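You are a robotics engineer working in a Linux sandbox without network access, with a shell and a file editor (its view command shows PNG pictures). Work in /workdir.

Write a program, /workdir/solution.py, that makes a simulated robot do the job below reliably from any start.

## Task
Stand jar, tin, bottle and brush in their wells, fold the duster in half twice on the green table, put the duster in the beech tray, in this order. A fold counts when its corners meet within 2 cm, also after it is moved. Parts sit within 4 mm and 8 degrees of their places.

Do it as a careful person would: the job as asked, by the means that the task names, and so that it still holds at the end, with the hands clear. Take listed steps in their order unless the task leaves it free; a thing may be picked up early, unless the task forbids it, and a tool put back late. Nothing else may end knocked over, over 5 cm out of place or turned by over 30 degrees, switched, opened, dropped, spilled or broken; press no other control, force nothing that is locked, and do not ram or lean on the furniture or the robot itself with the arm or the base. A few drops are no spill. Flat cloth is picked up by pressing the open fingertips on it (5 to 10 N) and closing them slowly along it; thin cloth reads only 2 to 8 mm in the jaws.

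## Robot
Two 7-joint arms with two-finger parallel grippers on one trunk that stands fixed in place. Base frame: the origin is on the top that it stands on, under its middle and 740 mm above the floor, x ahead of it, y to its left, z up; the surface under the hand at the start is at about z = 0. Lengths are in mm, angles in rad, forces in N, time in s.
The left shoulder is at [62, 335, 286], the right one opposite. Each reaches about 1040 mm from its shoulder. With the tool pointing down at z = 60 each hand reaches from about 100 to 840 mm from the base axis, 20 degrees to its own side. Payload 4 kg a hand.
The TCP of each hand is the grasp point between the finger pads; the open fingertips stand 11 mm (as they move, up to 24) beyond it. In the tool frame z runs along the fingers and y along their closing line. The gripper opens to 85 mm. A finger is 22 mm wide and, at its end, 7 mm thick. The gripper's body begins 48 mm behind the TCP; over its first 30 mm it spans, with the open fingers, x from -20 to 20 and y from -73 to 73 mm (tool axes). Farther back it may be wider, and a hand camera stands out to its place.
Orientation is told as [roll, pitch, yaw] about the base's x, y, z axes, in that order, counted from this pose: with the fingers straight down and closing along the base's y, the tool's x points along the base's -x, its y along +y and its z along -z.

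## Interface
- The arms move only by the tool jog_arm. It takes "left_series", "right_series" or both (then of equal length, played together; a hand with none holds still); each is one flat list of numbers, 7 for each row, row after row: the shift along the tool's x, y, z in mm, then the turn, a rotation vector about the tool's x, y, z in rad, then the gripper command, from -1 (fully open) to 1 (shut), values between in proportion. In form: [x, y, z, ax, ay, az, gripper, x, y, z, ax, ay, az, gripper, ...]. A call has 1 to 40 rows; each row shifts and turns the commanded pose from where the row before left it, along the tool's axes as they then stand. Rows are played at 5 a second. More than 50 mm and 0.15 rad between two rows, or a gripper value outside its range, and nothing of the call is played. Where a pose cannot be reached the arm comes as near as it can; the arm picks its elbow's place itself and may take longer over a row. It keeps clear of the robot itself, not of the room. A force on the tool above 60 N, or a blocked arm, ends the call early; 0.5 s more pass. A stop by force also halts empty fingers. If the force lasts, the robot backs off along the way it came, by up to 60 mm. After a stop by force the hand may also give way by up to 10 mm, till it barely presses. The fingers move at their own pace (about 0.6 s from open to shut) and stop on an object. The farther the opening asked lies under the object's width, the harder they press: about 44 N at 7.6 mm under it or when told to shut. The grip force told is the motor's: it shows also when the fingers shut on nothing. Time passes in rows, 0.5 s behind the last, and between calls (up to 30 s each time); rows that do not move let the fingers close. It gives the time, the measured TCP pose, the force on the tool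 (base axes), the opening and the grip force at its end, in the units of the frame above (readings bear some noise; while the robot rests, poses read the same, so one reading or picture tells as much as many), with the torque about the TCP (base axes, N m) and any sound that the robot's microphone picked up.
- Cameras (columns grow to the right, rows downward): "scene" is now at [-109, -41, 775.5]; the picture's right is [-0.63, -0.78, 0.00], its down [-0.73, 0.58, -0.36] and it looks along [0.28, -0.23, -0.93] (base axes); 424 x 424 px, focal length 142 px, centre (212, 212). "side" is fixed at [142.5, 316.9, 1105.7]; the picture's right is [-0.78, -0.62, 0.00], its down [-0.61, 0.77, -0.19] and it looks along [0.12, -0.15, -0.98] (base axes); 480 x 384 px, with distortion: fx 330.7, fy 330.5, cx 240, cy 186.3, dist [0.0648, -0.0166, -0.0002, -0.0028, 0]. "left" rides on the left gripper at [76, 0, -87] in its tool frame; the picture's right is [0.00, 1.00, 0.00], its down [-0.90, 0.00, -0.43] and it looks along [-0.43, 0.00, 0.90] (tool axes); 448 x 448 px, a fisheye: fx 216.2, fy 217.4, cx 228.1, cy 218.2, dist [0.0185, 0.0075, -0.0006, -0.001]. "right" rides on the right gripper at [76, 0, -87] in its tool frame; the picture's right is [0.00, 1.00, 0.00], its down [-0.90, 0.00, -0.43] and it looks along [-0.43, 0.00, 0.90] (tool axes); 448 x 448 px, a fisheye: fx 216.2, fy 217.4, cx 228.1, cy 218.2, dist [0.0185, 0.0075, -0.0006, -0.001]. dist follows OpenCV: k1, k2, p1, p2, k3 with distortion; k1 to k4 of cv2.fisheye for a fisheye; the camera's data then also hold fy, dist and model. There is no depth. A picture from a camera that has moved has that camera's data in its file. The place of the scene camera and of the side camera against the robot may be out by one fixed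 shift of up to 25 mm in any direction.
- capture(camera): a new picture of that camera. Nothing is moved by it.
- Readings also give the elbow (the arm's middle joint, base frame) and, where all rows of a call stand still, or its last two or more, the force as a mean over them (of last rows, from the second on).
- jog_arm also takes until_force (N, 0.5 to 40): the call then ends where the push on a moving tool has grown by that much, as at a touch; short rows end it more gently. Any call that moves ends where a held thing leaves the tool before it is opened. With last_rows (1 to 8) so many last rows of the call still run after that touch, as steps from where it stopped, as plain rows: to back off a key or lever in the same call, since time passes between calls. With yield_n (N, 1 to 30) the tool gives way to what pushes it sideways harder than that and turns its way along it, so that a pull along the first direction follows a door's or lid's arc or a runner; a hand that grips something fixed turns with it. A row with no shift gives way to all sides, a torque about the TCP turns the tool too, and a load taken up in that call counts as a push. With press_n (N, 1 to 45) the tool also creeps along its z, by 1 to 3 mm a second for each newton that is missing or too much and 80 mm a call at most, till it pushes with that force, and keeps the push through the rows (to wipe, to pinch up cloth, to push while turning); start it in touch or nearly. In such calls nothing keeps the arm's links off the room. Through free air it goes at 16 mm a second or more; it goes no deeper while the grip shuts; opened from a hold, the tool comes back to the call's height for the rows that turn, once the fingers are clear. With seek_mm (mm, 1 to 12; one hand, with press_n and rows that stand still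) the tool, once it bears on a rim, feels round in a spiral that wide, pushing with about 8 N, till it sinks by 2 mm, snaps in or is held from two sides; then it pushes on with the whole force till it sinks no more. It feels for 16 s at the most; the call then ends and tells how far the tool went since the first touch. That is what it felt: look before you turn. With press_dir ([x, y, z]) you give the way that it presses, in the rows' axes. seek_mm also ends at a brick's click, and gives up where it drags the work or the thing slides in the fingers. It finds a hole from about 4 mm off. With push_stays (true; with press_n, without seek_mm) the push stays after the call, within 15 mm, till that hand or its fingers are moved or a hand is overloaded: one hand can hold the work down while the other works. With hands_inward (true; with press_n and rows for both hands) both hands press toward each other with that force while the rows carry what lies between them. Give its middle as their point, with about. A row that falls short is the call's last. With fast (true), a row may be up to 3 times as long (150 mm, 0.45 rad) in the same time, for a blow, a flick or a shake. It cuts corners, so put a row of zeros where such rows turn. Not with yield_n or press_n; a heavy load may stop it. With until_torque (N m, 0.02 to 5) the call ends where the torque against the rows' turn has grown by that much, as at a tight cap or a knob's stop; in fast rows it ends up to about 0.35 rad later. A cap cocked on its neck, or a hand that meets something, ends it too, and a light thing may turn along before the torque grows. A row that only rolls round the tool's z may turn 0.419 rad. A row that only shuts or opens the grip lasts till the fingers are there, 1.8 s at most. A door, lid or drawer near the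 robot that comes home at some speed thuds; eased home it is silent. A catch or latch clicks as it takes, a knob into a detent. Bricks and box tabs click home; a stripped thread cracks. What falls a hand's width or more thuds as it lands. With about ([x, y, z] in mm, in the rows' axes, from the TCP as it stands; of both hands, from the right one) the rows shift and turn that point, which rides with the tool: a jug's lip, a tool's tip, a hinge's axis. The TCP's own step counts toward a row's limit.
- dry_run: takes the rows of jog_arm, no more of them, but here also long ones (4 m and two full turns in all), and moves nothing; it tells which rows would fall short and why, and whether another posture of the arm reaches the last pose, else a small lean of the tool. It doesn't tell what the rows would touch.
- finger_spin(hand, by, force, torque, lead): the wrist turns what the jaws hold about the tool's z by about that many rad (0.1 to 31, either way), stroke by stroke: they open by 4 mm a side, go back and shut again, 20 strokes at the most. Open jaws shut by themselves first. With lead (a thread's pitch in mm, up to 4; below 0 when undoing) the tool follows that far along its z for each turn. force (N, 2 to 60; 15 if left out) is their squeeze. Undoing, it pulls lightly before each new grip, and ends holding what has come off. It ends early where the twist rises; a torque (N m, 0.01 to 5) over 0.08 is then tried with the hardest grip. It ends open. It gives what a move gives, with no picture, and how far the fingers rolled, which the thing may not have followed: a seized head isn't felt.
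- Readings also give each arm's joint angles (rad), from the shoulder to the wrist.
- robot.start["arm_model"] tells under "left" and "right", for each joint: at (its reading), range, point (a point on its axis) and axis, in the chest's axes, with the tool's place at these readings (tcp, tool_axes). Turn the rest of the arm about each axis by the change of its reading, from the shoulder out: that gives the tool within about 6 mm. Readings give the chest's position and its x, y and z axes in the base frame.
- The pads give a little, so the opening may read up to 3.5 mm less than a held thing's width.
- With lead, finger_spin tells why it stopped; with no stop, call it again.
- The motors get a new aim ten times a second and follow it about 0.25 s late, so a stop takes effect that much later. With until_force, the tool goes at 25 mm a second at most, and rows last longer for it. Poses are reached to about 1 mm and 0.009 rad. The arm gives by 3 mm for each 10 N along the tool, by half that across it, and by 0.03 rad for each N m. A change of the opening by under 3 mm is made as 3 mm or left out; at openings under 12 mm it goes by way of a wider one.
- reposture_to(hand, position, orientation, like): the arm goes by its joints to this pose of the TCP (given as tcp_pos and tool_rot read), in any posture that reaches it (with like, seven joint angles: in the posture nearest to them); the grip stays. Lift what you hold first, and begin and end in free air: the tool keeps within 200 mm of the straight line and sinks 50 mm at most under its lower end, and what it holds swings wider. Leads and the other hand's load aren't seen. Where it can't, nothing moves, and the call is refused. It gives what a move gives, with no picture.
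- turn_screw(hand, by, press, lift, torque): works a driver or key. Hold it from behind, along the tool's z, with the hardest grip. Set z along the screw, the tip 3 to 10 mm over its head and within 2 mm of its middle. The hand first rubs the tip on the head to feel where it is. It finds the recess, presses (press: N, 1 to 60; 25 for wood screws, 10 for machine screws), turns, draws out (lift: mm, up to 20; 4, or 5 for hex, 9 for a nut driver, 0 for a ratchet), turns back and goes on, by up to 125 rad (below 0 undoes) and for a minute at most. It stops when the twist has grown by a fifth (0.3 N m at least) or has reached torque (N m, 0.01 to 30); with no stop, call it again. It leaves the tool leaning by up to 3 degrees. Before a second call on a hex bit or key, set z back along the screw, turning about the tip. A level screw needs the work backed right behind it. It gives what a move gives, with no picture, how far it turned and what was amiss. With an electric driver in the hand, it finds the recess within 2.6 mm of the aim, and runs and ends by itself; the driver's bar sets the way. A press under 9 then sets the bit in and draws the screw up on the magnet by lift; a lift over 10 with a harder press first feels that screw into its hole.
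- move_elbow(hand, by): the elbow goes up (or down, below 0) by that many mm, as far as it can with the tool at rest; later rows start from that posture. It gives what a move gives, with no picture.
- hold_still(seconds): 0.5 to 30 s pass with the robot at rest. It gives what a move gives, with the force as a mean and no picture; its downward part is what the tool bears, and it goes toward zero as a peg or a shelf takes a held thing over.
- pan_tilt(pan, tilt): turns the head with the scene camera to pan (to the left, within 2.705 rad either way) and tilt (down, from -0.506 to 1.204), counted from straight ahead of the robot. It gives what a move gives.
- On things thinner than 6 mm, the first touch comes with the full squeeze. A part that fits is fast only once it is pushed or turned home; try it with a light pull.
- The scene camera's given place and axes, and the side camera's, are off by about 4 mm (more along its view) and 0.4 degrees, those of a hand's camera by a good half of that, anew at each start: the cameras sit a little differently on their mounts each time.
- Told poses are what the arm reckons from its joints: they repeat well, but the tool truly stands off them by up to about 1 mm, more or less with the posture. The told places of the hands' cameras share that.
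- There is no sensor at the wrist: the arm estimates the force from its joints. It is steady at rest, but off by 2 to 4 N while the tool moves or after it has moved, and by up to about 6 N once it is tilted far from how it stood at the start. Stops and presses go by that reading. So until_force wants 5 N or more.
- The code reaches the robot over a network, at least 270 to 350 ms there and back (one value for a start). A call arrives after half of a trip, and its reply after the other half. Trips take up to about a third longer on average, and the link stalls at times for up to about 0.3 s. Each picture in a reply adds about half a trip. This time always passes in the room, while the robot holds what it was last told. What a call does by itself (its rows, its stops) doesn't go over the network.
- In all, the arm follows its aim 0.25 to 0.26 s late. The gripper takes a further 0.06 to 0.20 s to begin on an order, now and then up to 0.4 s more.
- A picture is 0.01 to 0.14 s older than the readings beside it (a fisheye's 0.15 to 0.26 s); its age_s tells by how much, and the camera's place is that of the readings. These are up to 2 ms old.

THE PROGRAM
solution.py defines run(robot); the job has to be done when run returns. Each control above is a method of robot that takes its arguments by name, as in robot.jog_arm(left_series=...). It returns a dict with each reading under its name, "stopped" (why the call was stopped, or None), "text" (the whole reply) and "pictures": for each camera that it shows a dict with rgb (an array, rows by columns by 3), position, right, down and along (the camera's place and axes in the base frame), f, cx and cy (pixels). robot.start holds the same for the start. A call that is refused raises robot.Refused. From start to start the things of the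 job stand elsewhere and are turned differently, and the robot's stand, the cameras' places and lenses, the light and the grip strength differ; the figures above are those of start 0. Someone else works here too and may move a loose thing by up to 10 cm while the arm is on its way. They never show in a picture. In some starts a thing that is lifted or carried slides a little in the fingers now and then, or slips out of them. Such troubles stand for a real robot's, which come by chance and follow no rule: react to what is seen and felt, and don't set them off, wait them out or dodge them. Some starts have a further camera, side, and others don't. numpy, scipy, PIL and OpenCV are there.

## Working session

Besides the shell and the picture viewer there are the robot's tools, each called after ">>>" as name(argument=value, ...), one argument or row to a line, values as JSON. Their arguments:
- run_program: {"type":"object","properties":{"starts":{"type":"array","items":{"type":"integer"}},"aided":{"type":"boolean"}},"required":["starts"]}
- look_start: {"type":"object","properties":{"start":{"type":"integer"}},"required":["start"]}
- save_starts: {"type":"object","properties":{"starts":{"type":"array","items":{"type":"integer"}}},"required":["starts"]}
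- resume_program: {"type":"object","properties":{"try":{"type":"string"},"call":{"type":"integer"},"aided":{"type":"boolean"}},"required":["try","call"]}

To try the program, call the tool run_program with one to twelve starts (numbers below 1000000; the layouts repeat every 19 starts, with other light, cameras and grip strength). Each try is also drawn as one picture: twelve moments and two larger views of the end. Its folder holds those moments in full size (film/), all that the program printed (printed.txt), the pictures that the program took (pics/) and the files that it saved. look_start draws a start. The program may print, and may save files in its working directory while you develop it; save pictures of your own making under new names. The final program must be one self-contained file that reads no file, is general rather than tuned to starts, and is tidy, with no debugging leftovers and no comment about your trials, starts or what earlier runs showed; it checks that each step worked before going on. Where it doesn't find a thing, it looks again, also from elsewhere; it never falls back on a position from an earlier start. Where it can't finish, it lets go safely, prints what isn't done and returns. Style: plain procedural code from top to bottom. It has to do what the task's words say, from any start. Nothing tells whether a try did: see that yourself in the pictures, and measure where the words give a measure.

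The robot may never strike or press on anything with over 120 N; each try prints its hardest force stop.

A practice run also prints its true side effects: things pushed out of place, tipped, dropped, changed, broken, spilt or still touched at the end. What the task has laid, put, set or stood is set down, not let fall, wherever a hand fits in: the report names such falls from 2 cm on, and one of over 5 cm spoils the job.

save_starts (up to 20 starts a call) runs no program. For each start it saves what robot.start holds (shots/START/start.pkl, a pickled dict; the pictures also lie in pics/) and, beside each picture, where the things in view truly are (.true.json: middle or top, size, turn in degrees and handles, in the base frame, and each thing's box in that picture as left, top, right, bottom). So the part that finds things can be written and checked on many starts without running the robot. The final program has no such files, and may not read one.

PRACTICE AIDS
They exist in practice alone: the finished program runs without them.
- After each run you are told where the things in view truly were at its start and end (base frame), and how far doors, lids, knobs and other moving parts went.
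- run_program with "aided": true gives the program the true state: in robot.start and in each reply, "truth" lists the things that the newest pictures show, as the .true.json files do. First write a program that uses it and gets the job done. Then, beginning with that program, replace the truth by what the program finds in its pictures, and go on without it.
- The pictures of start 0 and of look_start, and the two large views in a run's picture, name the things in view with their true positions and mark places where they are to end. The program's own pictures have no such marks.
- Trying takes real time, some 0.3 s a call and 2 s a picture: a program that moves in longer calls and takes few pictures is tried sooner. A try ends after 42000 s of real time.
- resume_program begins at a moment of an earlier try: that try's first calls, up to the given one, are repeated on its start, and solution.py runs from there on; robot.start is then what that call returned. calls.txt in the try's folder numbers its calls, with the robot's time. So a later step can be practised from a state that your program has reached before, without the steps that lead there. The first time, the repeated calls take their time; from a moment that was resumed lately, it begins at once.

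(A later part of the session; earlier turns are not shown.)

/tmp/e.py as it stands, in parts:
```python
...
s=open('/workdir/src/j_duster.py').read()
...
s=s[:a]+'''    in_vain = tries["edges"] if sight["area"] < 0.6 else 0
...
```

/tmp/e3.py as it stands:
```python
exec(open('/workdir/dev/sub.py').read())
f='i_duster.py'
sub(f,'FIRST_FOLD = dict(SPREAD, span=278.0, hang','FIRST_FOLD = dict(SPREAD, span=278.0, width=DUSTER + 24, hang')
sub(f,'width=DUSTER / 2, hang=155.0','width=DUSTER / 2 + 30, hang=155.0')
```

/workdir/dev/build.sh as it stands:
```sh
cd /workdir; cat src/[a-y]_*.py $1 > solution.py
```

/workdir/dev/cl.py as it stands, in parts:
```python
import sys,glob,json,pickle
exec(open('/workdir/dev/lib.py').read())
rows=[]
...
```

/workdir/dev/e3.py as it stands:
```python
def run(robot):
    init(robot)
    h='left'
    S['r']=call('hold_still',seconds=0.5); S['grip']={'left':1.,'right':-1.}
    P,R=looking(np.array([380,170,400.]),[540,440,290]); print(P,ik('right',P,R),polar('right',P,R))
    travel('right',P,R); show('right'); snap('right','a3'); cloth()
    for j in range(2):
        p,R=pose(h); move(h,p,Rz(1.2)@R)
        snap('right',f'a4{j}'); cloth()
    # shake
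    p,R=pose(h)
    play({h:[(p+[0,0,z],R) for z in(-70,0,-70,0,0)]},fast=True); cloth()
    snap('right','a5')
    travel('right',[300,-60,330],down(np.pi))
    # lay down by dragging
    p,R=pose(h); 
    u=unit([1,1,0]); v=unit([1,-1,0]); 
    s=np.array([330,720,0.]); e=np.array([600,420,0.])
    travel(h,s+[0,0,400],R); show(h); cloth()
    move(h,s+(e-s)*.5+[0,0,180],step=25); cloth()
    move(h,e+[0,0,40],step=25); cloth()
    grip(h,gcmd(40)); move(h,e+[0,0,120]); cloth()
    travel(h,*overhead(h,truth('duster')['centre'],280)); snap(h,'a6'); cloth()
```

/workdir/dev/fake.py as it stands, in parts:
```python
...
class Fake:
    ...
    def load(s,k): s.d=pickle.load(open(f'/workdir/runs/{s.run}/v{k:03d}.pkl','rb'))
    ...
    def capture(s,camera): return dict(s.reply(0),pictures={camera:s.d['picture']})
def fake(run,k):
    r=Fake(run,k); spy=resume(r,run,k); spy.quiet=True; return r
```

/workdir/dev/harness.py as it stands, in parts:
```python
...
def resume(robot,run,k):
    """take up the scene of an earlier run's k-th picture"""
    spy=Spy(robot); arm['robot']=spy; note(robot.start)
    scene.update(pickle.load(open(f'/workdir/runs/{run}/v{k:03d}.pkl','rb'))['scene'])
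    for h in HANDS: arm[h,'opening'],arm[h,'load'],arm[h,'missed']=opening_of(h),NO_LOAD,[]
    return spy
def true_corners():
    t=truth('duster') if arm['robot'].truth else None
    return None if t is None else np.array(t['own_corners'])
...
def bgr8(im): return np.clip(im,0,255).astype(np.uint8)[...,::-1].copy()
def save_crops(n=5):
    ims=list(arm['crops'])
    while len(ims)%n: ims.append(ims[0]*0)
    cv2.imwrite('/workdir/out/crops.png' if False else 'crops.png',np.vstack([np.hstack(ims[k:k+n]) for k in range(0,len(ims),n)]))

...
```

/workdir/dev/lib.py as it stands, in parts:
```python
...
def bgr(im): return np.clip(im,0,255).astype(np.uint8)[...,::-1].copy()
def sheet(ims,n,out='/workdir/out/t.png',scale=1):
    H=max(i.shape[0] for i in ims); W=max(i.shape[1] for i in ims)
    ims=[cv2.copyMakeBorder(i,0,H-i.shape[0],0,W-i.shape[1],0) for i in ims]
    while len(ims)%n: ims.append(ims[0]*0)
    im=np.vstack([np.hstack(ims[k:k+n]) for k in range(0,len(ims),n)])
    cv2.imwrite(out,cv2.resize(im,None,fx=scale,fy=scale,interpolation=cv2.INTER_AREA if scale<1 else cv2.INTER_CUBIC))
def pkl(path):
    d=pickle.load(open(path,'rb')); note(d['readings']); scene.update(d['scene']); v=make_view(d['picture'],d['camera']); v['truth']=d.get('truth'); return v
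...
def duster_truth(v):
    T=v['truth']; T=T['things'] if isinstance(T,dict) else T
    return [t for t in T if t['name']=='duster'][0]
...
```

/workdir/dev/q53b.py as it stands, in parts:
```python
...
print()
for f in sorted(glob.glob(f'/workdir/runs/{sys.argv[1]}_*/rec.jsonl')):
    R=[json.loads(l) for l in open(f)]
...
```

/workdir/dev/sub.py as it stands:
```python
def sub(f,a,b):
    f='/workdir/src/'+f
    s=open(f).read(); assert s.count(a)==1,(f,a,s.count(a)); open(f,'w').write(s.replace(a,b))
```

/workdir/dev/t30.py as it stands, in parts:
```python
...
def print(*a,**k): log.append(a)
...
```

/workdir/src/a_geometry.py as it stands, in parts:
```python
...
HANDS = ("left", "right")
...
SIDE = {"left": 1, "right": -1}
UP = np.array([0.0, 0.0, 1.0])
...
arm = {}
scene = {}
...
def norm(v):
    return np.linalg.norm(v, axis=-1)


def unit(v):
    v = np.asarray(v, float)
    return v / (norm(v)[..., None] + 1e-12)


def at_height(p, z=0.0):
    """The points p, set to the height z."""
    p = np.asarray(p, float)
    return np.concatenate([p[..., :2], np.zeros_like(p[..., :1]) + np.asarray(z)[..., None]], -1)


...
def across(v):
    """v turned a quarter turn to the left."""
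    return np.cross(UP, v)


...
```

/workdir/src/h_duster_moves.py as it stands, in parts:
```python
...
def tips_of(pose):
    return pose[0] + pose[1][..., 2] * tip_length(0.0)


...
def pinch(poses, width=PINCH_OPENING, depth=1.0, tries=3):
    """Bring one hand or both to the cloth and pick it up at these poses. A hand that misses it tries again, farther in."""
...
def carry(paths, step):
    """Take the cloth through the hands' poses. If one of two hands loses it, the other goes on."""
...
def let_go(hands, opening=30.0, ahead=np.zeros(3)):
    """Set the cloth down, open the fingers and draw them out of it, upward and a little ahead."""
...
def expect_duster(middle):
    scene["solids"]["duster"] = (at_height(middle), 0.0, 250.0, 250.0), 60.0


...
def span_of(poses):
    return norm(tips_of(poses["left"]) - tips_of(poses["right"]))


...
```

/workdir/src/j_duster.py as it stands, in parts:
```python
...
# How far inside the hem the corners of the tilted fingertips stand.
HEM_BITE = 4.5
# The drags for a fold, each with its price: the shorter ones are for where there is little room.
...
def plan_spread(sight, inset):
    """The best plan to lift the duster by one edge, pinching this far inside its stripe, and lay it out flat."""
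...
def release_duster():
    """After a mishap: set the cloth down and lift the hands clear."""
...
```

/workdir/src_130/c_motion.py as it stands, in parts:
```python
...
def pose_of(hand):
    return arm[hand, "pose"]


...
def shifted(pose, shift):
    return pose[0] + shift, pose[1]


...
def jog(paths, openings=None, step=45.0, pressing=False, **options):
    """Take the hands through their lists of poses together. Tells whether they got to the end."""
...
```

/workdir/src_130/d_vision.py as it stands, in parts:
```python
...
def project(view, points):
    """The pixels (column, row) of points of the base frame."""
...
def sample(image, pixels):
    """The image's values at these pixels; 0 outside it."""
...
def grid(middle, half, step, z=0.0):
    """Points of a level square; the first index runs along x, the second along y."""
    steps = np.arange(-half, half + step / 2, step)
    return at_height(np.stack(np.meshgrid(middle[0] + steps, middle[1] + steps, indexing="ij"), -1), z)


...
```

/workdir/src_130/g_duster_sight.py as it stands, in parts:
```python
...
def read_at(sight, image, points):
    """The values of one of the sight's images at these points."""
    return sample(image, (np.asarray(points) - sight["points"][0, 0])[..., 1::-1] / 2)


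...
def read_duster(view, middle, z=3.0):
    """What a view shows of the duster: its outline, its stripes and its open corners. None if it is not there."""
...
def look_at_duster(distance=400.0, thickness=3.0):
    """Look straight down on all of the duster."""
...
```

```bash
cd /workdir; cat > dev/cc.py <<'E'
# corner crops of flat states and the halves that came of them
import sys
exec(open('/workdir/dev/lib.py').read())
ims=[]
def crop(v,c,m,tag,z):
    out=unit(at_height(c-m)); P=at_height(c-out*15,z)+out*np.linspace(45,-45,110)[:,None,None]+across(out)*np.linspace(45,-45,110)[None,:,None]
    im=bgr(sample(v['rgb'],project(v,P))*1.3); cv2.putText(im,tag,(1,9),0,.33,(0,255,255)); return im
n=0
for f in sorted(glob.glob(f'/workdir/runs/{sys.argv[1]}_*/rec.jsonl')):
    R=[json.loads(l) for l in open(f)]; d=f[:-10]
    for a,b in zip(R,R[1:]):
        if a['stage']=='flat' and b['stage']==1 and b['C']:
            C=np.array(a['C']); H=np.array(b['C']); g=sorted(np.linalg.norm(H[i]-H[j]) for i in range(4) for j in range(i))[1]
            if not int(sys.argv[2])<=g<int(sys.argv[3]): continue
            v=pkl(f'{d}/v{a["v"]:03d}.pkl'); w=pkl(f'{d}/v{b["v"]:03d}.pkl')
            ims+=[crop(v,C[i],C.mean(0),f'{d[-2:]} {a["v"]} c{i} z{C[i,2]:.0f}',2) for i in range(4)]+[crop(w,H[i],H.mean(0)-60*np.array(b['m']['inward'])*-1 if b['m'] else H.mean(0),f'h{g:.0f} c{i} z{H[i,2]:.0f}',3) for i in (1,3)]
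sheet(ims,12)
E
python3 dev/cc.py 132 20 99
```

```text
(no output)
```

View /workdir/out/t.png

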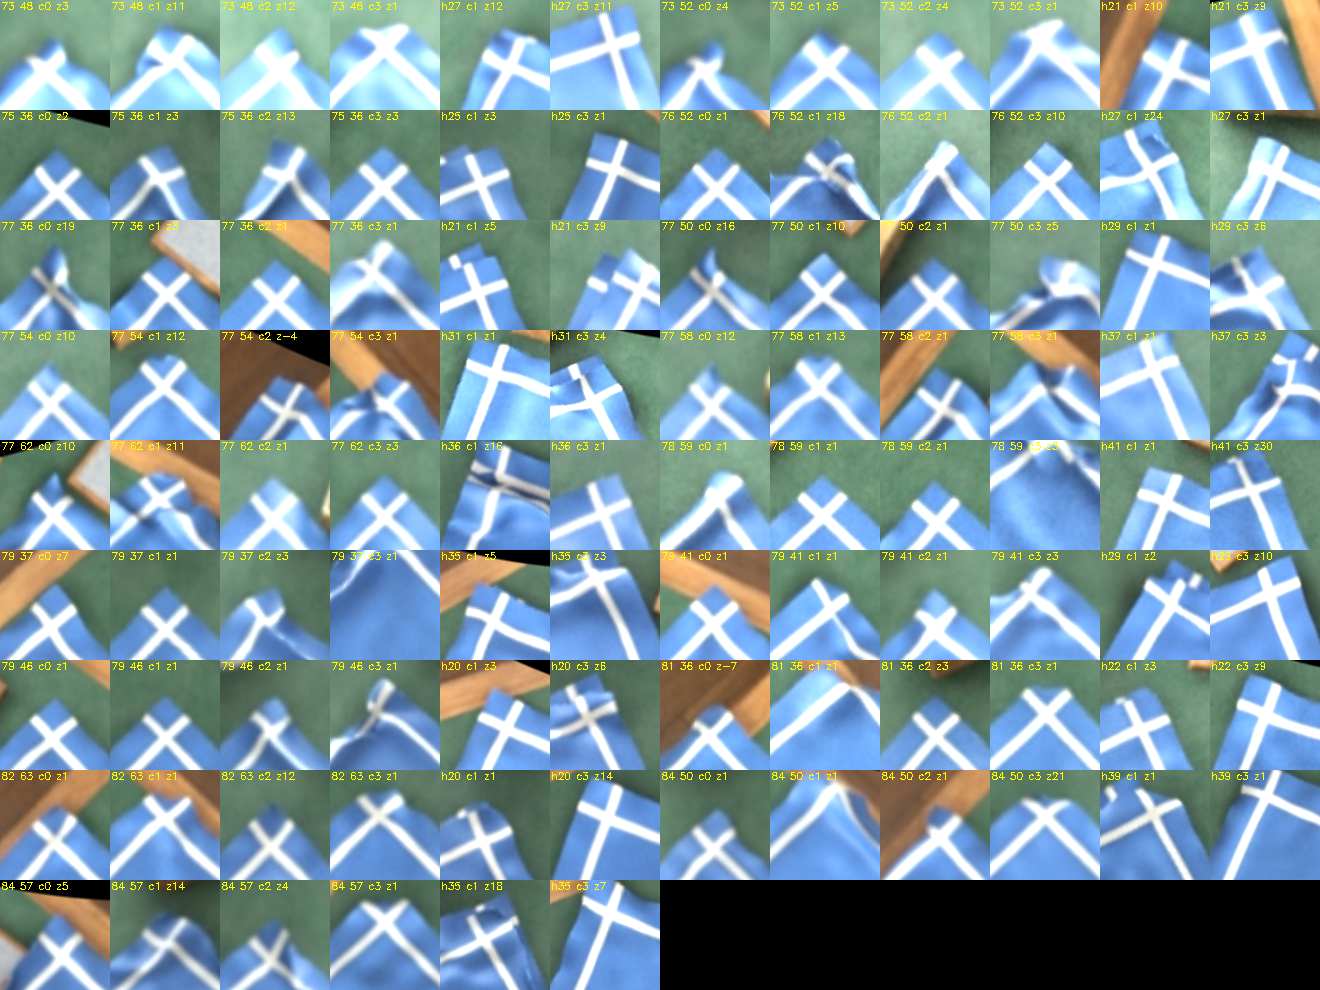

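```bash
cd /workdir; cat dev/x43.py | head -40; grep -n "smooth" -B3 -A12 dev/e3.py | head -50; head -c 1500 runs/039_start1/printed.txt; grep -l "x43\|stroke\|wipe" runs/1[01]*/printed.txt | head
```

```text
def press(poses,width,depth):
    if not jog({h:[over(p,-depth,width)] for h,p in poses.items()},pressing=True,until_force=40): print('! stop')
    return [arm['readings'][h+'_contact_force'][2] for h in poses]
def close(poses,width,depth,pace):
    ops=[*np.arange(width,0,-pace),0.,0.,0.]
    jog({h:[over(p,-depth+.6*(1-o/width),o) for o in ops] for h,p in poses.items()},dict.fromkeys(poses,ops),pressing=True)
def fold2(V):
    s,half=half_state(arm['r0']); inw=half['inward']; W=V.get('width',40.); D=V.get('depth',2.); pace=V.get('pace',7.5)
    SECOND_FOLD['tilt']=V.get('lam',.4); half['hem']=half['hem']+inw*(V.get('bite',7.5)-7.5)+across(inw)*V.get('phase',0)
    plan=plan_second_fold(half); P=plan['take']; H=min(HANDS,key=lambda h:norm(tips_of(P[h])-half['hem'])); F=OTHER[H]; log=[]
    approach({h:over(p,90,W) for h,p in P.items()},W); jog({h:[over(p,30,W)] for h,p in P.items()})
    if V.get('pre'):
        press({F:P[F]},W,2.); close({F:P[F]},W,2.,7.5); jog({F:[shifted(over(P[F],z,0.),-inw*V.get('pull',0)*z/V['pre']) for z in (4,8,V['pre'])]})
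        if V.get('pic'): shot('pre',H,half['hem']+inw*40,100,4)
        log.append(press({H:P[H]},W,D)); close({H:P[H]},W,D,pace)
    else: log.append(press(P,W,D)); close(P,W,D,pace)
    log.append(opening_of(H))
    for k in range(V.get('regrip',0)):
        w=V.get('w2',24.); jog({H:[over(P[H],3,0.)]*1+[over(P[H],3,w)]*3},{H:[0.,w,w,w]}); press({H:P[H]},w,D); close({H:P[H]},w,D,pace); log.append(opening_of(H))
    jog({H:[over(P[H],z-D,0.) for z in (4,8,25)]} if V.get('pre') else {h:[over(p,z-D,0.) for z in (4,8,25)] for h,p in P.items()}); log.append(opening_of(H))
    carry({h:(p[0][:1],p[1][:1]) for h,p in plan['paths'].items()},15); log.append(opening_of(H)); print('! hem',H,log,opening_of(F))
    trace('top',across(plan['lines'][0]))
def fold1(V):
    state_of(arm['r0'],'flat'); s=look_at_duster(400.,2.)
    if 'curve' in V: set_curve(FIRST_FOLD,V['curve'])
    FIRST_FOLD.update(V.get('style',{})); plan=plan_first_fold([l for l in middle_lines(s) if l[0]<12]); n=len(plan['lines']); w=plan['way']; print('! plan',round(plan['cost'],1),w.round(1),plan['sign'])
    st=lambda a,b:{h:(p[0][a:b],p[1][a:b]) for h,p in plan['paths'].items()}
    pinch(plan['take']); carry(st(0,1),25); carry(st(1,6),25); trace('hang',w); last=6
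    if V.get('shake'):
        jog({h:[shifted(pose_of(h),d*k) for d in [np.array(V['shake'][0])*w+UP*V['shake'][1]] for k in (1,0,1,0,0,0,0)] for h in HANDS},step=140,fast=True); trace('shaken',w)
    for k in V.get('marks',()): carry(st(last,6+k),V.get('pace',22)); last=6+k; trace(f'st{k}',w)
    if last<n: carry(st(last,n),V.get('pace',22))
    expect_duster(plan['middle']); let_go(HANDS,plan['release']); s=look_at_duster(320.,4.); rel('end',w,False); print('! gap',sorted(gaps())[:2]); crop(s['view'],s['box'][0],190,'end')
def run(robot):
    arm['r0']=robot; V=variant()
    try: (fold1 if V.get('f')==1 else fold2)(V)
    except Trouble as t: print('TROUBLE',t)
! first in [ 0. 17.  0. 20.] z [ 5. 18.  5.  1.]
!  smooth left 0.0 [5.1, 7.5, 7.0]
!  1 0 [ 2. 14.  1. 10.] [ 8. 20.  1.  1.]
!  smooth left 0.0 [6.4, 7.2, 7.4]
!  1 1 [ 2. 36.  7.  4.] [ 6. 16.  1.  1.]
!  smooth left 0.06 [7.0, 6.2, 6.7]
!  1 2 [ 1. 25. 48. 31.] [11. 15.  1.  1.]
!  smooth right 0.1 [3.9, 5.1, 3.8]
!  3 0 [ 1. 25. 48. 31.] [11. 15.  1.  1.]
!  smooth left 0.02 [4.8, 4.3, 4.5]
!  3 1 [ 1. 25. 48. 31.] [11. 15.  1.  1.]
!  smooth left 0.0 [4.3, 2.7, 4.2]
!  3 2 [ 1. 25. 48. 31.] [11. 15.  1.  1.]
! half [34, 317, 302, 312, 302, 43] [[554.0, -43.0, 7.0], [536.0, -71.0, 1.0], [238.0, -23.0, 4.0], [248.0, 19.0, 3.0]] [0.17364818 0.98480775 0.        ]
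```

```bash
cd /workdir; ls runs/*/rec.jsonl | cut -d/ -f2 | cut -d_ -f1 | uniq -c | tr '\n' ' '; cat > dev/ff.py <<'E'
# per corner: what the flat picture shows, and what became of it in the half
import sys
exec(open('/workdir/dev/lib.py').read())
out=[]
for f in sorted(sum((glob.glob(f'/workdir/runs/{r}_*/rec.jsonl') for r in sys.argv[1:]),[])):
    R=[json.loads(l) for l in open(f)]; d=f[:-10]
    for a,b in zip(R,R[1:]):
        if a['stage']=='flat' and b['stage']==1 and b['C'] and b['m'] and 'fold' in b['m']:
            C=np.array(a['C']); H=np.array(b['C']); m=b['m']
            v=pkl(f'{d}/v{a["v"]:03d}.pkl'); s=read_duster(v,at_height(C.mean(0)),2.)
            w=pkl(f'{d}/v{b["v"]:03d}.pkl'); h=read_duster(w,at_height(np.array(duster_truth(w)['centre'])),4.)
            keep=lambda s:{k:x for k,x in s.items() if k not in('view','stripes','traces')}|dict(rgb=sample(s['view']['rgb'],project(s['view'],s['points'])).astype(np.uint8),blue=sample(s['view']['blue'],project(s['view'],s['points'])).astype(np.float16),points=s['points'].astype(np.float32),cam=s['view']['position'])
            out.append(dict(run=d[14:],a=a,b=b,flat=keep(s),half=keep(h)))
pickle.dump(out,open('/workdir/out/ff.pkl','wb')); print(len(out))
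E
python3 dev/ff.py 128 132 096; grep -m1 '"flat"' runs/132_start74/rec.jsonl | cut -c1-900
```

```text
      5 035       1 062      10 069       1 083       1 094      12 096       1 127      12 128      12 129      12 132 65
{"stage": "flat", "v": 30, "call": 112, "t": 343.7, "area": 0.9486768573307035, "smoothed": false, "C": [[246.0, 26.0, 1.0], [553.0, 7.0, 6.0], [493.0, -213.0, 1.0], [239.0, -289.0, 1.0]], "m": {"span": 273.087, "width": 336.0, "hang": 150.0, "drag": 150.0, "draw": 0.0, "tilt": 0.0, "lead": 0.0, "depth": 1.0, "tries": 1, "thickness": 0.0, "opening": 38.0, "release": 26.0, "step": 25.0, "cost": 0.858, "first": "right", "middle": [360.0, -85.0, 0.0], "way": [0.0, 1.0, 0.0], "doubt": 3.519, "sign": 1, "floor": 0.169}, "plan": {"span": 160.0, "width": 312.0, "hang": 278.0, "drag": 70.0, "draw": 90.0, "tilt": 0.0, "lead": -0.35, "depth": 1.0, "tries": 3, "thickness": 0.0, "opening": 38.0, "release": 30.0, "step": 30.0, "cost": 4.095, "first": "left", "middle": [381.0, -130.0, 0.0], "way": [1.0, -0.0, 0.0]}, "lifted": [2.4, 1.9], "shut": [2.4, 5.2], "tray": false, "leans": [[-0.35, 0.3, 0.0], 
```

```bash
cd /workdir; cat > dev/ff2.py <<'E'
exec(open('/workdir/dev/lib.py').read())
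D=pickle.load(open('/workdir/out/ff.pkl','rb'))
def tip(s,place,ways):
    out=-unit(ways.sum(0)); t=np.arange(0.5,50)
    m=s['blue'].astype(np.float32)
    L=place+out*t[:,None]+across(out)*np.linspace(-14,14,15)[:,None,None]
    v=read_at(s,ndimage.gaussian_filter(s['mask'].astype(np.float32),.5),L)
    return v.sum(-1).max(), v.sum(-1)[4:11].mean()
rows=[]
for d in D:
    C=np.array(d['a']['C']); H=np.array(d['b']['C']); n=np.array(d['b']['m']['inward']); o=np.array(d['b']['m']['hem']); t=across(n)
    ccw=np.sign(np.cross(C[2]-C[0],C[3]-C[1])[2]); g=sorted(np.linalg.norm(H[i]-H[j]) for i in range(4) for j in range(i))[1]
    long=[i for i in range(4) if norm(H[i]-H[(i+1)%4])>200]
    if len(long)!=2: continue
    up=[i for i in long if np.sign(np.cross(H[(i+1)%4]-H[i],n)[2])==ccw]
    if len(up)!=1: continue
    up=[up[0],(up[0]+1)%4]; line=f"{d['run']} v{d['a']['v']} s{d['a']['m'].get('sign')} h{g:.0f} "
    for i in sorted(range(4),key=lambda i:(i in up,i%2)):
        cr=[c for c in d['flat']['crosses'] if norm(c[1]-C[i])<50]; cr=max(cr,key=lambda c:c[0]) if cr else None
        e=tip(d['flat'],cr[1],cr[2]) if cr else (0,0)
        ret=((H[i]-o)@n-4+160-abs((H[i]-o)@t))/2**.5
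        line+=f" | {'U' if i in up else 'L'}{i} {cr[0] if cr else 0:.1f} {e[0]:2.0f} -> {ret:2.0f} z{H[i,2]:.0f}"
        rows.append((i in up,i%2,cr[0] if cr else 0,e[0],ret,H[i,2],g))
    if d['run'][:3]=='132': print(line)
R=np.array(rows,float)
for up in (0,1):
  for weak in (0,1):
    S=R[(R[:,0]==up)&(R[:,1]==weak)]
    for lo,hi in ((-1,1),(1,24),(24,28),(28,31),(31,34),(34,99)):
        T=S[(S[:,3]>lo)&(S[:,3]<=hi)]; print('upper' if up else 'lower','weak' if weak else 'strong',(lo,hi),len(T),np.sort(T[:,4]).round().astype(int).tolist())
E
python3 dev/ff2.py
```

```text
132_start73 v48 s1 h27  | L0 1.0 27 ->  7 z7 | L3 1.0 14 -> 29 z11 | U2 1.0 34 ->  5 z18 | U1 1.0 28 ->  9 z12
132_start73 v52 s1 h21  | L0 1.0 28 ->  0 z2 | L3 0.9 12 -> 25 z9 | U2 1.0 31 ->  4 z12 | U1 1.0 30 ->  7 z10
132_start74 v30 s1 h6  | L0 1.0 32 ->  3 z1 | L1 1.0 28 ->  5 z1 | U2 0.0  0 ->  2 z3 | U3 1.0 32 ->  1 z2
132_start74 v52 s1 h16  | L0 1.0 32 ->  4 z3 | L3 1.0 32 -> 13 z1 | U2 1.0 32 -> -1 z2 | U1 1.0 24 ->  9 z5
132_start75 v36 s1 h25  | L0 1.0 34 -> 10 z1 | L3 1.0 33 -> 14 z1 | U2 1.0 34 ->  6 z13 | U1 1.0 31 ->  5 z3
132_start75 v41 s1 h13  | L0 1.0 33 ->  1 z1 | L1 1.0 32 ->  8 z1 | U2 0.0  0 ->  6 z13 | U3 0.0  0 ->  1 z4
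132_start75 v53 s1 h10  | L0 1.0 33 -> -2 z1 | L1 1.0 33 ->  8 z1 | U2 1.0 26 ->  2 z9 | U3 0.0  0 ->  1 z3
132_start76 v36 s1 h9  | L2 1.0 31 ->  3 z1 | L1 1.0 31 ->  1 z1 | U0 0.8 27 ->  0 z3 | U3 0.9 28 ->  4 z9
132_start76 v52 s1 h27  | L0 1.0 33 ->  2 z10 | L3 1.0 33 ->  9 z1 | U2 0.0  0 ->  1 z4 | U1 0.8 26 -> 23 z24
132_start77 v36 s1 h21  | L2 1.0 34 ->  7 z2 | L3 0.6 13 -> -2 z9 | U0 1.0 33 ->  1 z8 | U1 1.0 31 -> 14 z5
132_start77 v50 s1 h29  | L0 1.0 35 ->  8 z5 | L1 1.0 32 -> 29 z1 | U2 1.0 33 -> -0 z1 | U3 0.0  0 -> 13 z6
132_start77 v54 s1 h31  | L0 1.0 33 ->  4 z2 | L1 1.0 25 -> 27 z1 | U2 1.0 28 -> -3 z1 | U3 0.7 22 -> 11 z4
132_start77 v58 s1 h37  | L2 1.0 32 ->  4 z2 | L1 1.0 25 -> 36 z1 | U0 1.0 32 ->  4 z10 | U3 0.0  0 -> 27 z3
132_start77 v62 s1 h36  | L0 1.0 33 ->  1 z4 | L3 1.0 34 -> 11 z1 | U2 1.0 32 ->  4 z2 | U1 1.0 21 -> 35 z16
132_start78 v59 s1 h41  | L2 1.0 33 -> -1 z1 | L1 1.0 32 ->  9 z1 | U0 0.7 24 ->  1 z1 | U3 0.0  0 -> 22 z30
132_start78 v62 s1 h13  | L2 1.0 35 -> -1 z1 | L1 1.0 32 ->  8 z1 | U0 0.9 26 ->  3 z2 | U3 1.0 31 ->  1 z6
132_start78 v66 s-1 h8  | L0 0.8 27 ->  1 z1 | L3 1.0 32 ->  4 z1 | U2 1.0 34 -> -0 z5 | U1 1.0 33 ->  2 z5
132_start79 v37 s1 h35  | L2 0.9 28 ->  7 z4 | L1 1.0 34 -> 11 z5 | U0 1.0 34 ->  3 z3 | U3 0.0  0 -> 40 z3
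132_start79 v41 s1 h29  | L2 1.0 31 -> 10 z4 | L3 0.6 13 -> 31 z10 | U0 1.0 30 ->  2 z10 | U1 1.0 24 -> 26 z2
132_start79 v46 s1 h20  | L2 1.0 29 ->  4 z5 | L1 1.0 34 ->  6 z3 | U0 1.0 32 ->  1 z5 | U3 0.0  0 -> 17 z6
132_start80 v56 s1 h16  | L2 1.0 30 -> -3 z2 | L1 1.0 31 ->  8 z2 | U0 1.0 36 ->  6 z10 | U3 1.0 23 -> 10 z5
132_start80 v68 s-1 h9  | L2 1.0 32 -> -1 z3 | L1 0.9 26 ->  6 z1 | U0 1.0 33 ->  3 z9 | U3 1.0 31 ->  6 z8
132_start81 v36 s1 h22  | L2 1.0 33 ->  5 z1 | L3 1.0 23 -> 21 z9 | U0 1.0 26 -> -1 z9 | U1 0.0  0 ->  8 z3
132_start81 v43 s1 h19  | L0 1.0 32 -> -1 z1 | L1 1.0 33 ->  9 z1 | U2 1.0 29 ->  4 z2 | U3 0.0  0 -> 12 z14
132_start82 v40 s1 h18  | L0 1.0 34 ->  5 z2 | L1 1.0 27 -> 13 z1 | U2 1.0 35 ->  1 z15 | U3 1.0 27 ->  5 z6
132_start82 v63 s1 h20  | L2 1.0 34 ->  2 z1 | L3 1.0 22 -> 26 z14 | U0 1.0 28 ->  5 z14 | U1 1.0 19 ->  5 z1
132_start84 v30 s1 h13  | L2 1.0 33 ->  7 z3 | L1 1.0 33 ->  8 z1 | U0 0.0  0 ->  7 z14 | U3 0.0  0 -> 13 z3
132_start84 v50 s1 h39  | L0 1.0 31 -> 12 z2 | L3 1.0 19 -> 39 z1 | U2 0.9 25 ->  0 z1 | U1 0.0  0 -> 33 z1
132_start84 v57 s1 h35  | L2 1.0 30 ->  2 z5 | L3 1.0 19 -> 36 z7 | U0 1.0 32 ->  4 z20 | U1 1.0 27 -> 24 z18
132_start85 v43 s-1 h13  | L0 1.0 31 ->  6 z6 | L1 0.0  0 ->  6 z1 | U2 1.0 34 ->  2 z3 | U3 0.9 31 -> 11 z17
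lower strong (-1, 1) 0 []
lower strong (1, 24) 0 []
lower strong (24, 28) 4 [1, 7, 7, 7]
lower strong (28, 31) 15 [-3, 0, 1, 1, 2, 2, 4, 4, 5, 5, 6, 8, 8, 12, 19]
lower strong (31, 34) 32 [-2, -1, -1, -1, 1, 1, 1, 1, 2, 2, 3, 3, 3, 4, 4, 4, 4, 5, 5, 5, 6, 7, 7, 7, 7, 7, 9, 10, 10, 10, 11, 12]
lower strong (34, 99) 14 [-3, -1, -1, 0, 1, 1, 2, 2, 4, 4, 6, 6, 8, 8]
lower weak (-1, 1) 2 [6, 31]
lower weak (1, 24) 15 [-2, 4, 9, 17, 21, 25, 26, 29, 29, 31, 32, 36, 37, 39, 59]
lower weak (24, 28) 8 [5, 6, 8, 13, 26, 27, 36, 41]
lower weak (28, 31) 9 [3, 4, 5, 6, 7, 9, 11, 11, 13]
lower weak (31, 34) 27 [1, 2, 3, 4, 6, 6, 8, 8, 8, 8, 8, 8, 8, 8, 9, 9, 9, 9, 10, 10, 11, 11, 13, 14, 29, 30, 46]
lower weak (34, 99) 4 [0, 4, 6, 61]
upper strong (-1, 1) 8 [1, 2, 2, 2, 5, 5, 6, 7]
upper strong (1, 24) 0 []
upper strong (24, 28) 9 [-3, -1, 0, 0, 1, 2, 3, 3, 4]
upper strong (28, 31) 13 [-3, -1, 0, 1, 1, 1, 1, 2, 2, 4, 5, 5, 5]
upper strong (31, 34) 28 [-1, -1, -1, -1, -1, 0, 0, 0, 1, 1, 1, 1, 2, 2, 2, 2, 3, 3, 3, 3, 4, 4, 4, 4, 5, 6, 6, 12]
upper strong (34, 99) 7 [-5, 0, 0, 0, 1, 3, 6]
upper weak (-1, 1) 21 [1, 1, 4, 5, 6, 7, 8, 10, 12, 12, 13, 13, 16, 17, 22, 22, 27, 27, 33, 36, 40]
upper weak (1, 24) 10 [3, 3, 5, 8, 10, 11, 14, 26, 28, 35]
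upper weak (24, 28) 11 [4, 4, 5, 7, 8, 8, 9, 9, 23, 24, 35]
upper weak (28, 31) 16 [1, 2, 4, 4, 4, 5, 5, 6, 6, 6, 7, 7, 11, 12, 13, 14]
upper weak (31, 34) 6 [1, 1, 1, 2, 3, 5]
upper weak (34, 99) 1 [1]
```

```bash
cd /workdir; cat > dev/ff3.py <<'E'
exec(open('/workdir/dev/lib.py').read())
D=pickle.load(open('/workdir/out/ff.pkl','rb')); rows=[]
for d in D:
    C=np.array(d['a']['C']); H=np.array(d['b']['C']); m=d['b']['m']; n=np.array(m['inward']); o=np.array(m['hem']); t=across(n); s=d['half']
    ccw=np.sign(np.cross(C[2]-C[0],C[3]-C[1])[2]); g=sorted(np.linalg.norm(H[i]-H[j]) for i in range(4) for j in range(i))[1]
    long=[i for i in range(4) if norm(H[i]-H[(i+1)%4])>200]; up=[i for i in long if np.sign(np.cross(H[(i+1)%4]-H[i],n)[2])==ccw]
    if len(up)!=1: continue
    red=s['rgb'][...,0].astype(np.float32)
    for i in (up[0],(up[0]+1)%4):
        sg=np.sign((H[i]-o)@t); nom=o+n*25+t*sg*132
        cr=[c for c in s['crosses'] if norm(c[1]-nom)<25]; ret=((H[i]-o)@n-4+160-abs((H[i]-o)@t))/2**.5
        if not cr: rows.append((ret,H[i,2],g,d['run'],d['b']['v'],i,'none',m['error'])); continue
        sc,p,ways=max(cr,key=lambda c:c[0]); hi=read_at(s,red,p[None])[0]; lo=np.median(read_at(s,red,p+(ways[0]+ways[1])*np.arange(15,40)[:,None]))
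        arms=[]
        for w in ways:
            st=np.arange(.5,36); L=p-w*st[:,None,None]+across(w)*np.linspace(-5,5,5)[:,None]
            v=np.clip((read_at(s,red,L).max(1)-lo)/(hi-lo),0,1); arms.append(np.argmax(np.r_[v,0]<.55))
        skew=math.degrees(math.acos(min(1,np.abs(ways@n).max())))
        rows.append((ret,H[i,2],g,d['run'],d['b']['v'],i,f'sc {sc:.2f} arms {sorted(arms)} skew {skew:.0f} off {(p-nom)@n:.0f},{-sg*(p-nom)@t:.0f}',m['error']))
for r in sorted(rows,key=lambda r:-r[0])[:42]: print(round(r[0]),'z',r[1],'h',round(r[2]),r[3][:3],r[3][9:],r[4],r[5],r[6].replace('np.int64',''),'err',round(r[7]))
import re
good=[r for r in rows if r[0]<8 and r[6]!='none']; A=np.array([[float(x) for x in re.findall(r'-?[\d.]+',r[6].replace('np.int64',''))] for r in good]); print(np.percentile(A,[0,5,20,50,80,95,100],axis=0).round(1), sum(r[6]=='none' and r[0]<8 for r in rows))
E
python3 dev/ff3.py
```

```text
40 z 3.0 h 35 132 79 38 3 sc 1.02 arms [(23), (26)] skew 5 off 7,-1 err 10
36 z 3.0 h 34 128 48 32 3 sc 1.02 arms [(21), (24)] skew 3 off 3,4 err 7
35 z 16.0 h 36 132 77 63 1 sc 0.98 arms [(4), (24)] skew 3 off 1,0 err 12
35 z 25.0 h 39 096 13 51 3 sc 1.02 arms [(15), (25)] skew 0 off 5,12 err 28
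33 z 1.0 h 39 132 84 51 1 sc 1.02 arms [(23), (25)] skew 0 off 2,5 err 13
28 z 3.0 h 31 128 48 46 3 sc 1.02 arms [(22), (26)] skew 0 off -1,6 err 9
27 z 3.0 h 37 132 77 59 3 sc 0.77 arms [(7), (26)] skew 13 off 9,1 err 12
27 z 2.0 h 30 128 55 52 3 sc 1.02 arms [(26), (29)] skew 0 off 4,5 err 8
26 z 2.0 h 29 132 79 42 1 sc 1.02 arms [(20), (26)] skew 10 off 7,6 err 7
24 z 18.0 h 35 132 84 58 1 sc 1.02 arms [(20), (31)] skew 5 off 10,5 err 10
23 z 24.0 h 27 132 76 53 1 sc 0.86 arms [(25), (36)] skew 4 off 3,9 err 7
22 z 18.0 h 26 096 13 37 3 sc 0.94 arms [(23), (23)] skew 7 off 10,8 err 11
22 z 30.0 h 41 132 78 60 3 sc 1.02 arms [(25), (26)] skew 0 off 1,3 err 9
17 z 6.0 h 20 132 79 47 3 sc 1.02 arms [(25), (32)] skew 4 off 3,4 err 13
16 z 6.0 h 15 096 12 38 3 sc 0.56 arms [(0), (0)] skew 5 off 4,3 err 6
14 z 3.0 h 11 128 51 58 1 sc 1.02 arms [(24), (28)] skew 0 off 5,5 err 7
14 z 5.0 h 21 132 77 37 1 sc 1.02 arms [(25), (25)] skew 2 off 6,12 err 29
13 z 6.0 h 29 132 77 52 3 sc 1.00 arms [(21), (25)] skew 5 off 8,4 err 12
13 z 14.0 h 18 128 42 46 1 sc 1.02 arms [(25), (27)] skew 0 off 1,2 err 10
13 z 3.0 h 13 132 84 31 3 sc 1.01 arms [(24), (31)] skew 5 off 7,5 err 8
12 z 4.0 h 35 096 10 43 1 sc 0.54 arms [(26), (27)] skew 34 off -6,12 err 7
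12 z 14.0 h 19 132 81 44 3 sc 1.02 arms [(26), (26)] skew 1 off -2,3 err 10
12 z 14.0 h 18 128 41 65 3 sc 1.02 arms [(19), (24)] skew 0 off 5,3 err 13
12 z 1.0 h 39 096 13 51 2 sc 0.91 arms [(0), (0)] skew 13 off 12,-2 err 28
11 z 17.0 h 13 132 85 44 3 sc 1.02 arms [(6), (19)] skew 1 off 4,-1 err 10
11 z 4.0 h 31 132 77 55 3 sc 1.01 arms [(0), (0)] skew 0 off 3,4 err 9
10 z 18.0 h 31 128 46 55 3 sc 1.02 arms [(23), (23)] skew 3 off -0,2 err 8
10 z 5.0 h 16 132 80 57 3 sc 1.02 arms [(21), (34)] skew 8 off 7,-1 err 17
9 z 5.0 h 16 132 74 54 1 sc 1.02 arms [(21), (24)] skew 0 off 1,6 err 10
9 z 12.0 h 27 132 73 49 1 sc 1.02 arms [(0), (0)] skew 1 off 1,2 err 9
8 z 3.0 h 22 132 81 37 1 sc 1.02 arms [(24), (25)] skew 2 off 1,4 err 10
8 z 2.0 h 33 128 48 40 1 sc 1.02 arms [(22), (25)] skew 1 off 2,3 err 7
8 z 1.0 h 15 096 6 50 1 sc 1.02 arms [(1), (3)] skew 3 off 1,3 err 5
8 z 2.0 h 8 128 42 51 3 sc 1.02 arms [(23), (25)] skew 2 off 4,2 err 8
7 z 10.0 h 21 132 73 53 1 sc 1.02 arms [(25), (25)] skew 2 off 3,0 err 6
7 z 2.0 h 7 128 41 49 1 sc 1.02 arms [(25), (27)] skew 6 off 6,1 err 10
7 z 3.0 h 8 128 40 36 3 sc 1.02 arms [(26), (28)] skew 6 off 3,3 err 11
7 z 7.0 h 13 128 39 50 3 sc 1.02 arms [(24), (31)] skew 0 off 3,2 err 20
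7 z 14.0 h 13 132 84 31 0 sc 1.02 arms [(23), (23)] skew 5 off 5,-1 err 8
6 z 10.0 h 16 132 80 57 0 sc 1.02 arms [(23), (26)] skew 0 off 6,1 err 17
6 z 2.0 h 8 128 54 41 3 sc 1.02 arms [(25), (27)] skew 0 off 5,-1 err 11
6 z 3.0 h 40 096 10 34 2 sc 1.02 arms [(21), (25)] skew 4 off 2,2 err 26
[[ 1.   0.   0.   0.  -2.  -8. ]
 [ 1.   1.   3.   0.  -1.  -5. ]
 [ 1.  22.  24.   0.   0.  -3. ]
 [ 1.  24.  25.   1.   2.  -1. ]
 [ 1.  24.4 26.   5.   3.   1. ]
 [ 1.  25.  27.   7.   6.   3. ]
 [ 1.  26.  31.  11.   9.   5. ]] 0
```

```bash
cd /workdir; sed -i 's/^HEM_BITE = 4.5/HEM_BITE = 6.0/' src/j_duster.py; cat > dev/x54.py <<'E'
def near_trace(tag,plan,look=True):
    if look: capture('scene')
    C=true_corners()
    if C is None: return
    w=plan['way']; s=tag
    for h in HANDS:
        i=plan['near'][h]; d=C[i]-plan.get('tips',{}).get(h,tips_of(pose_of(h))); s+=f' c{i}({d@plan["lines"][-1]*SIDE[h]:.0f},{d@w:.0f},z{C[i,2]:.0f})'
    LOG.append(s)
LOG=[]
def spread(plan,V):
    def stations(first,last,span):
        slack=plan['lines'][first:last]*(plan['span']-span)/2
        return {h:(p[0][first:last]-SIDE[h]*slack,p[1][first:last]) for h,p in plan['paths'].items()}
    C=true_corners(); plan['near']={h:int(np.argmin(norm(C-tips_of(plan['take'][h])))) for h in HANDS}
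    pinch(plan['take'],plan['opening'],plan['depth'],plan['tries']); span=min(span_of(plan['take']),plan['span'])
    carry(stations(0,6,span),30); near_trace('hang',plan)
    carry(stations(6,10,span),22); near_trace('mid',plan)
    end={h:(p[0][0],p[1][0]) for h,p in stations(11,12,span).items()}; w=plan['way']; line=plan['lines'][-1]
    if V['curve'] is None:
        carry(stations(10,11,span),22); near_trace('low',plan); carry(stations(11,12,span),22)
    else:
        for n,part in enumerate(V['curve']):
            jog({h:[shifted(end[h],w*a-line*SIDE[h]*b+UP*(z-11)) for a,b,z in part] for h in HANDS},step=V.get('step',22))
            if n<len(V['curve'])-1: near_trace(f'p{n}',plan)
    plan['tips']={h:tips_of(pose_of(h)) for h in HANDS}
    expect_duster(plan['middle']); let_go(HANDS,plan['release'])
VARS=dict(old=dict(curve=None),
  inout=dict(curve=[[(-40,0,75),(0,0,62)],[(-8,15,35),(-15,30,11)],[(0,0,11)]]),
  high=dict(curve=[[(-30,0,110),(20,0,90)],[(15,10,60),(0,25,30),(-15,35,11)],[(0,0,11)]]))
def run(robot):
    spy=resume(robot,'132_start74',30); spy.quiet=True
    s=look_at_duster(400.,2.)
    for name in ('old','inout','high','inout','high','old'):
        try:
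            plan=plan_spread(s,0.)
            if plan['cost']>9: print('! cost',plan['cost']); break
            spread(plan,VARS[name]); s=look_at_duster(400.,2.); near_trace('end',plan,False)
            C=true_corners(); print('!',name,round(plan['span']),' | '.join(LOG),[round(norm((C[i]-C[i-1])[:2])) for i in range(4)]); LOG.clear()
            P=grid(s['box'][0],220,220/149.6,2); im=bgr8(sample(s['view']['rgb'],project(s['view'],P))[::-1,::-1]); cv2.putText(im,name,(2,12),0,.45,(0,255,255)); arm.setdefault('crops',[]).append(cv2.resize(im,(300,300))); save_crops(3)
        except Trouble as t: print('TROUBLE',t); release_duster(); s=look_at_duster(400.,2.)
E
sh dev/build.sh "dev/harness.py dev/x54.py"; cat > /tmp/t.py <<'E'
exec(open('/workdir/dev/fake.py').read())
r=fake('132_start74',30); s=read_duster(capture(r.d['camera']),scene['solids']['duster'][0][0],2.)
p=plan_spread(s,0.); builtins.print(len(p['lines']),tips_of(p['paths']['left']).round())
spread(p,VARS['high']); builtins.print(LOG)
E
python3 /tmp/t.py; sed -n 110,114p runs/132_start74/calls.txt
```

```text
12 [[300. -90. 320.]
 [257. -68. 410.]
 [223. -49. 410.]
 [195. -36. 410.]
 [173. -30. 410.]
 [153. -32. 320.]
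 [172. -32. 281.]
 [215. -32. 250.]
 [279. -32. 220.]
 [376. -32. 139.]
 [464. -32.  58.]
 [520. -32.  11.]]
['hang c0(58,93,z1) c1(-235,400,z6)', 'mid c0(58,-130,z1) c1(-235,177,z6)', 'p0 c0(58,-294,z1) c1(-235,13,z6)', 'p1 c0(93,-259,z1) c1(-200,48,z6)']
110 339.2 s jog_arm
111 343.7 s jog_arm
112 344.0 s capture
113 351.2 s jog_arm
114 359.3 s jog_arm
```

>>> resume_program(
  try="132_start74",
  call=112,
  aided=true,
)

```text
start 74: the program ran to its end; ended at 767 s after 144 calls; force stops 0; side effects: none; picture: runs/133_start74/film.png
truly, at the start (base frame, mm): oak holder middle [278.0, 169.0, 14.0], turned 98.0 degrees; beeswax jar middle [402.0, 336.0, 27.0], turned -117.0 degrees; polish tin middle [478.0, 134.0, 43.0], turned -93.0 degrees; oil bottle middle [414.0, 95.0, 50.0], turned -146.0 degrees; stubby brush middle [362.0, 177.0, 45.0], turned -1.0 degrees; duster middle [140.0, 771.0, 24.0], its own corners [[81.0, 776.0, 1.0], [164.0, 864.0, 1.0], [203.0, 836.0, 1.0], [162.0, 642.0, 1.0]], 22% lying open; green table top [165.0, 260.0, 0.0], turned 90.0 degrees; beech tray top [410.0, 760.0, 4.0], turned 86.0 degrees; polish board middle [449.0, 177.0, 4.0], turned 86.0 degrees; beech tray middle [410.0, 760.0, 13.0], turned 86.0 degrees
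truly, at the end (base frame, mm): oak holder middle [278.0, 169.0, 14.0], turned 98.0 degrees; beeswax jar middle [287.0, 99.0, 35.0], turned -49.0 degrees; polish tin middle [281.0, 156.0, 43.0], turned -40.0 degrees; oil bottle middle [274.0, 203.0, 50.0], turned -93.0 degrees; stubby brush middle [268.0, 246.0, 53.0], turned 52.0 degrees; duster middle [401.0, -121.0, 3.0], its own corners [[563.0, 10.0, 15.0], [546.0, -280.0, 2.0], [231.0, -262.0, 1.0], [263.0, 47.0, 1.0]], 93% lying open; green table top [165.0, 260.0, 0.0], turned 90.0 degrees; beech tray top [410.0, 760.0, 4.0], turned 86.0 degrees
! old 196 hang c0(53,5,z332) c1(40,22,z308) | mid c0(54,1,z156) c1(40,23,z131) | low c0(52,4,z80) c1(42,21,z57) | end c0(54,50,z4) c1(50,24,z5) [313, 301, 307, 315]
! inout 188 hang c0(38,37,z326) c1(45,13,z332) | mid c0(49,27,z148) c1(50,7,z146) | p0 c0(52,23,z67) c1(49,9,z77) | p1 c0(54,17,z14) c1(51,3,z22) | end c0(49,36,z1) c1(45,52,z1) [279, 276, 303, 314]
! high 196 hang c3(52,8,z305) c2(36,26,z314) | mid c3(51,9,z129) c2(34,28,z138) | p0 c3(51,10,z81) c2(46,14,z102) | p1 c3(48,5,z29) c2(50,7,z27) | end c3(43,15,z15) c2(65,21,z3) [219, 304, 232, 302]
! inout 188 hang c0(41,8,z284) c1(48,3,z319) | mid c0(38,19,z107) c1(46,19,z140) | p0 c0(37,15,z26) c1(40,23,z67) | p1 c0(41,20,z17) c1(50,9,z23) | end c0(53,29,z12) c1(46,44,z1) [284, 281, 303, 308]
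! high 192 hang c3(49,-6,z305) c2(50,19,z317) | mid c3(53,3,z132) c2(50,20,z141) | p0 c3(54,3,z84) c2(53,11,z101) | p1 c3(55,-7,z18) c2(57,-2,z18) | end c3(52,25,z21) c2(52,-3,z1) [226, 309, 201, 297]
! old 192 hang c0(45,29,z312) c1(34,32,z322) | mid c0(47,29,z139) c1(52,15,z139) | low c0(47,28,z56) c1(45,24,z55) | end c0(43,43,z15) c1(54,26,z2) [302, 290, 316, 311]
```

View /workdir/runs/133_start74/crops.png

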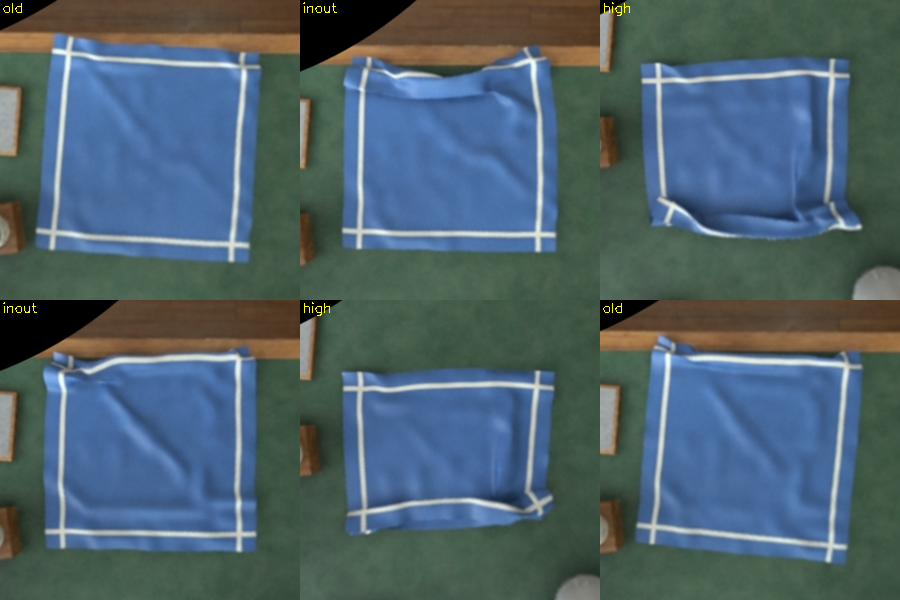

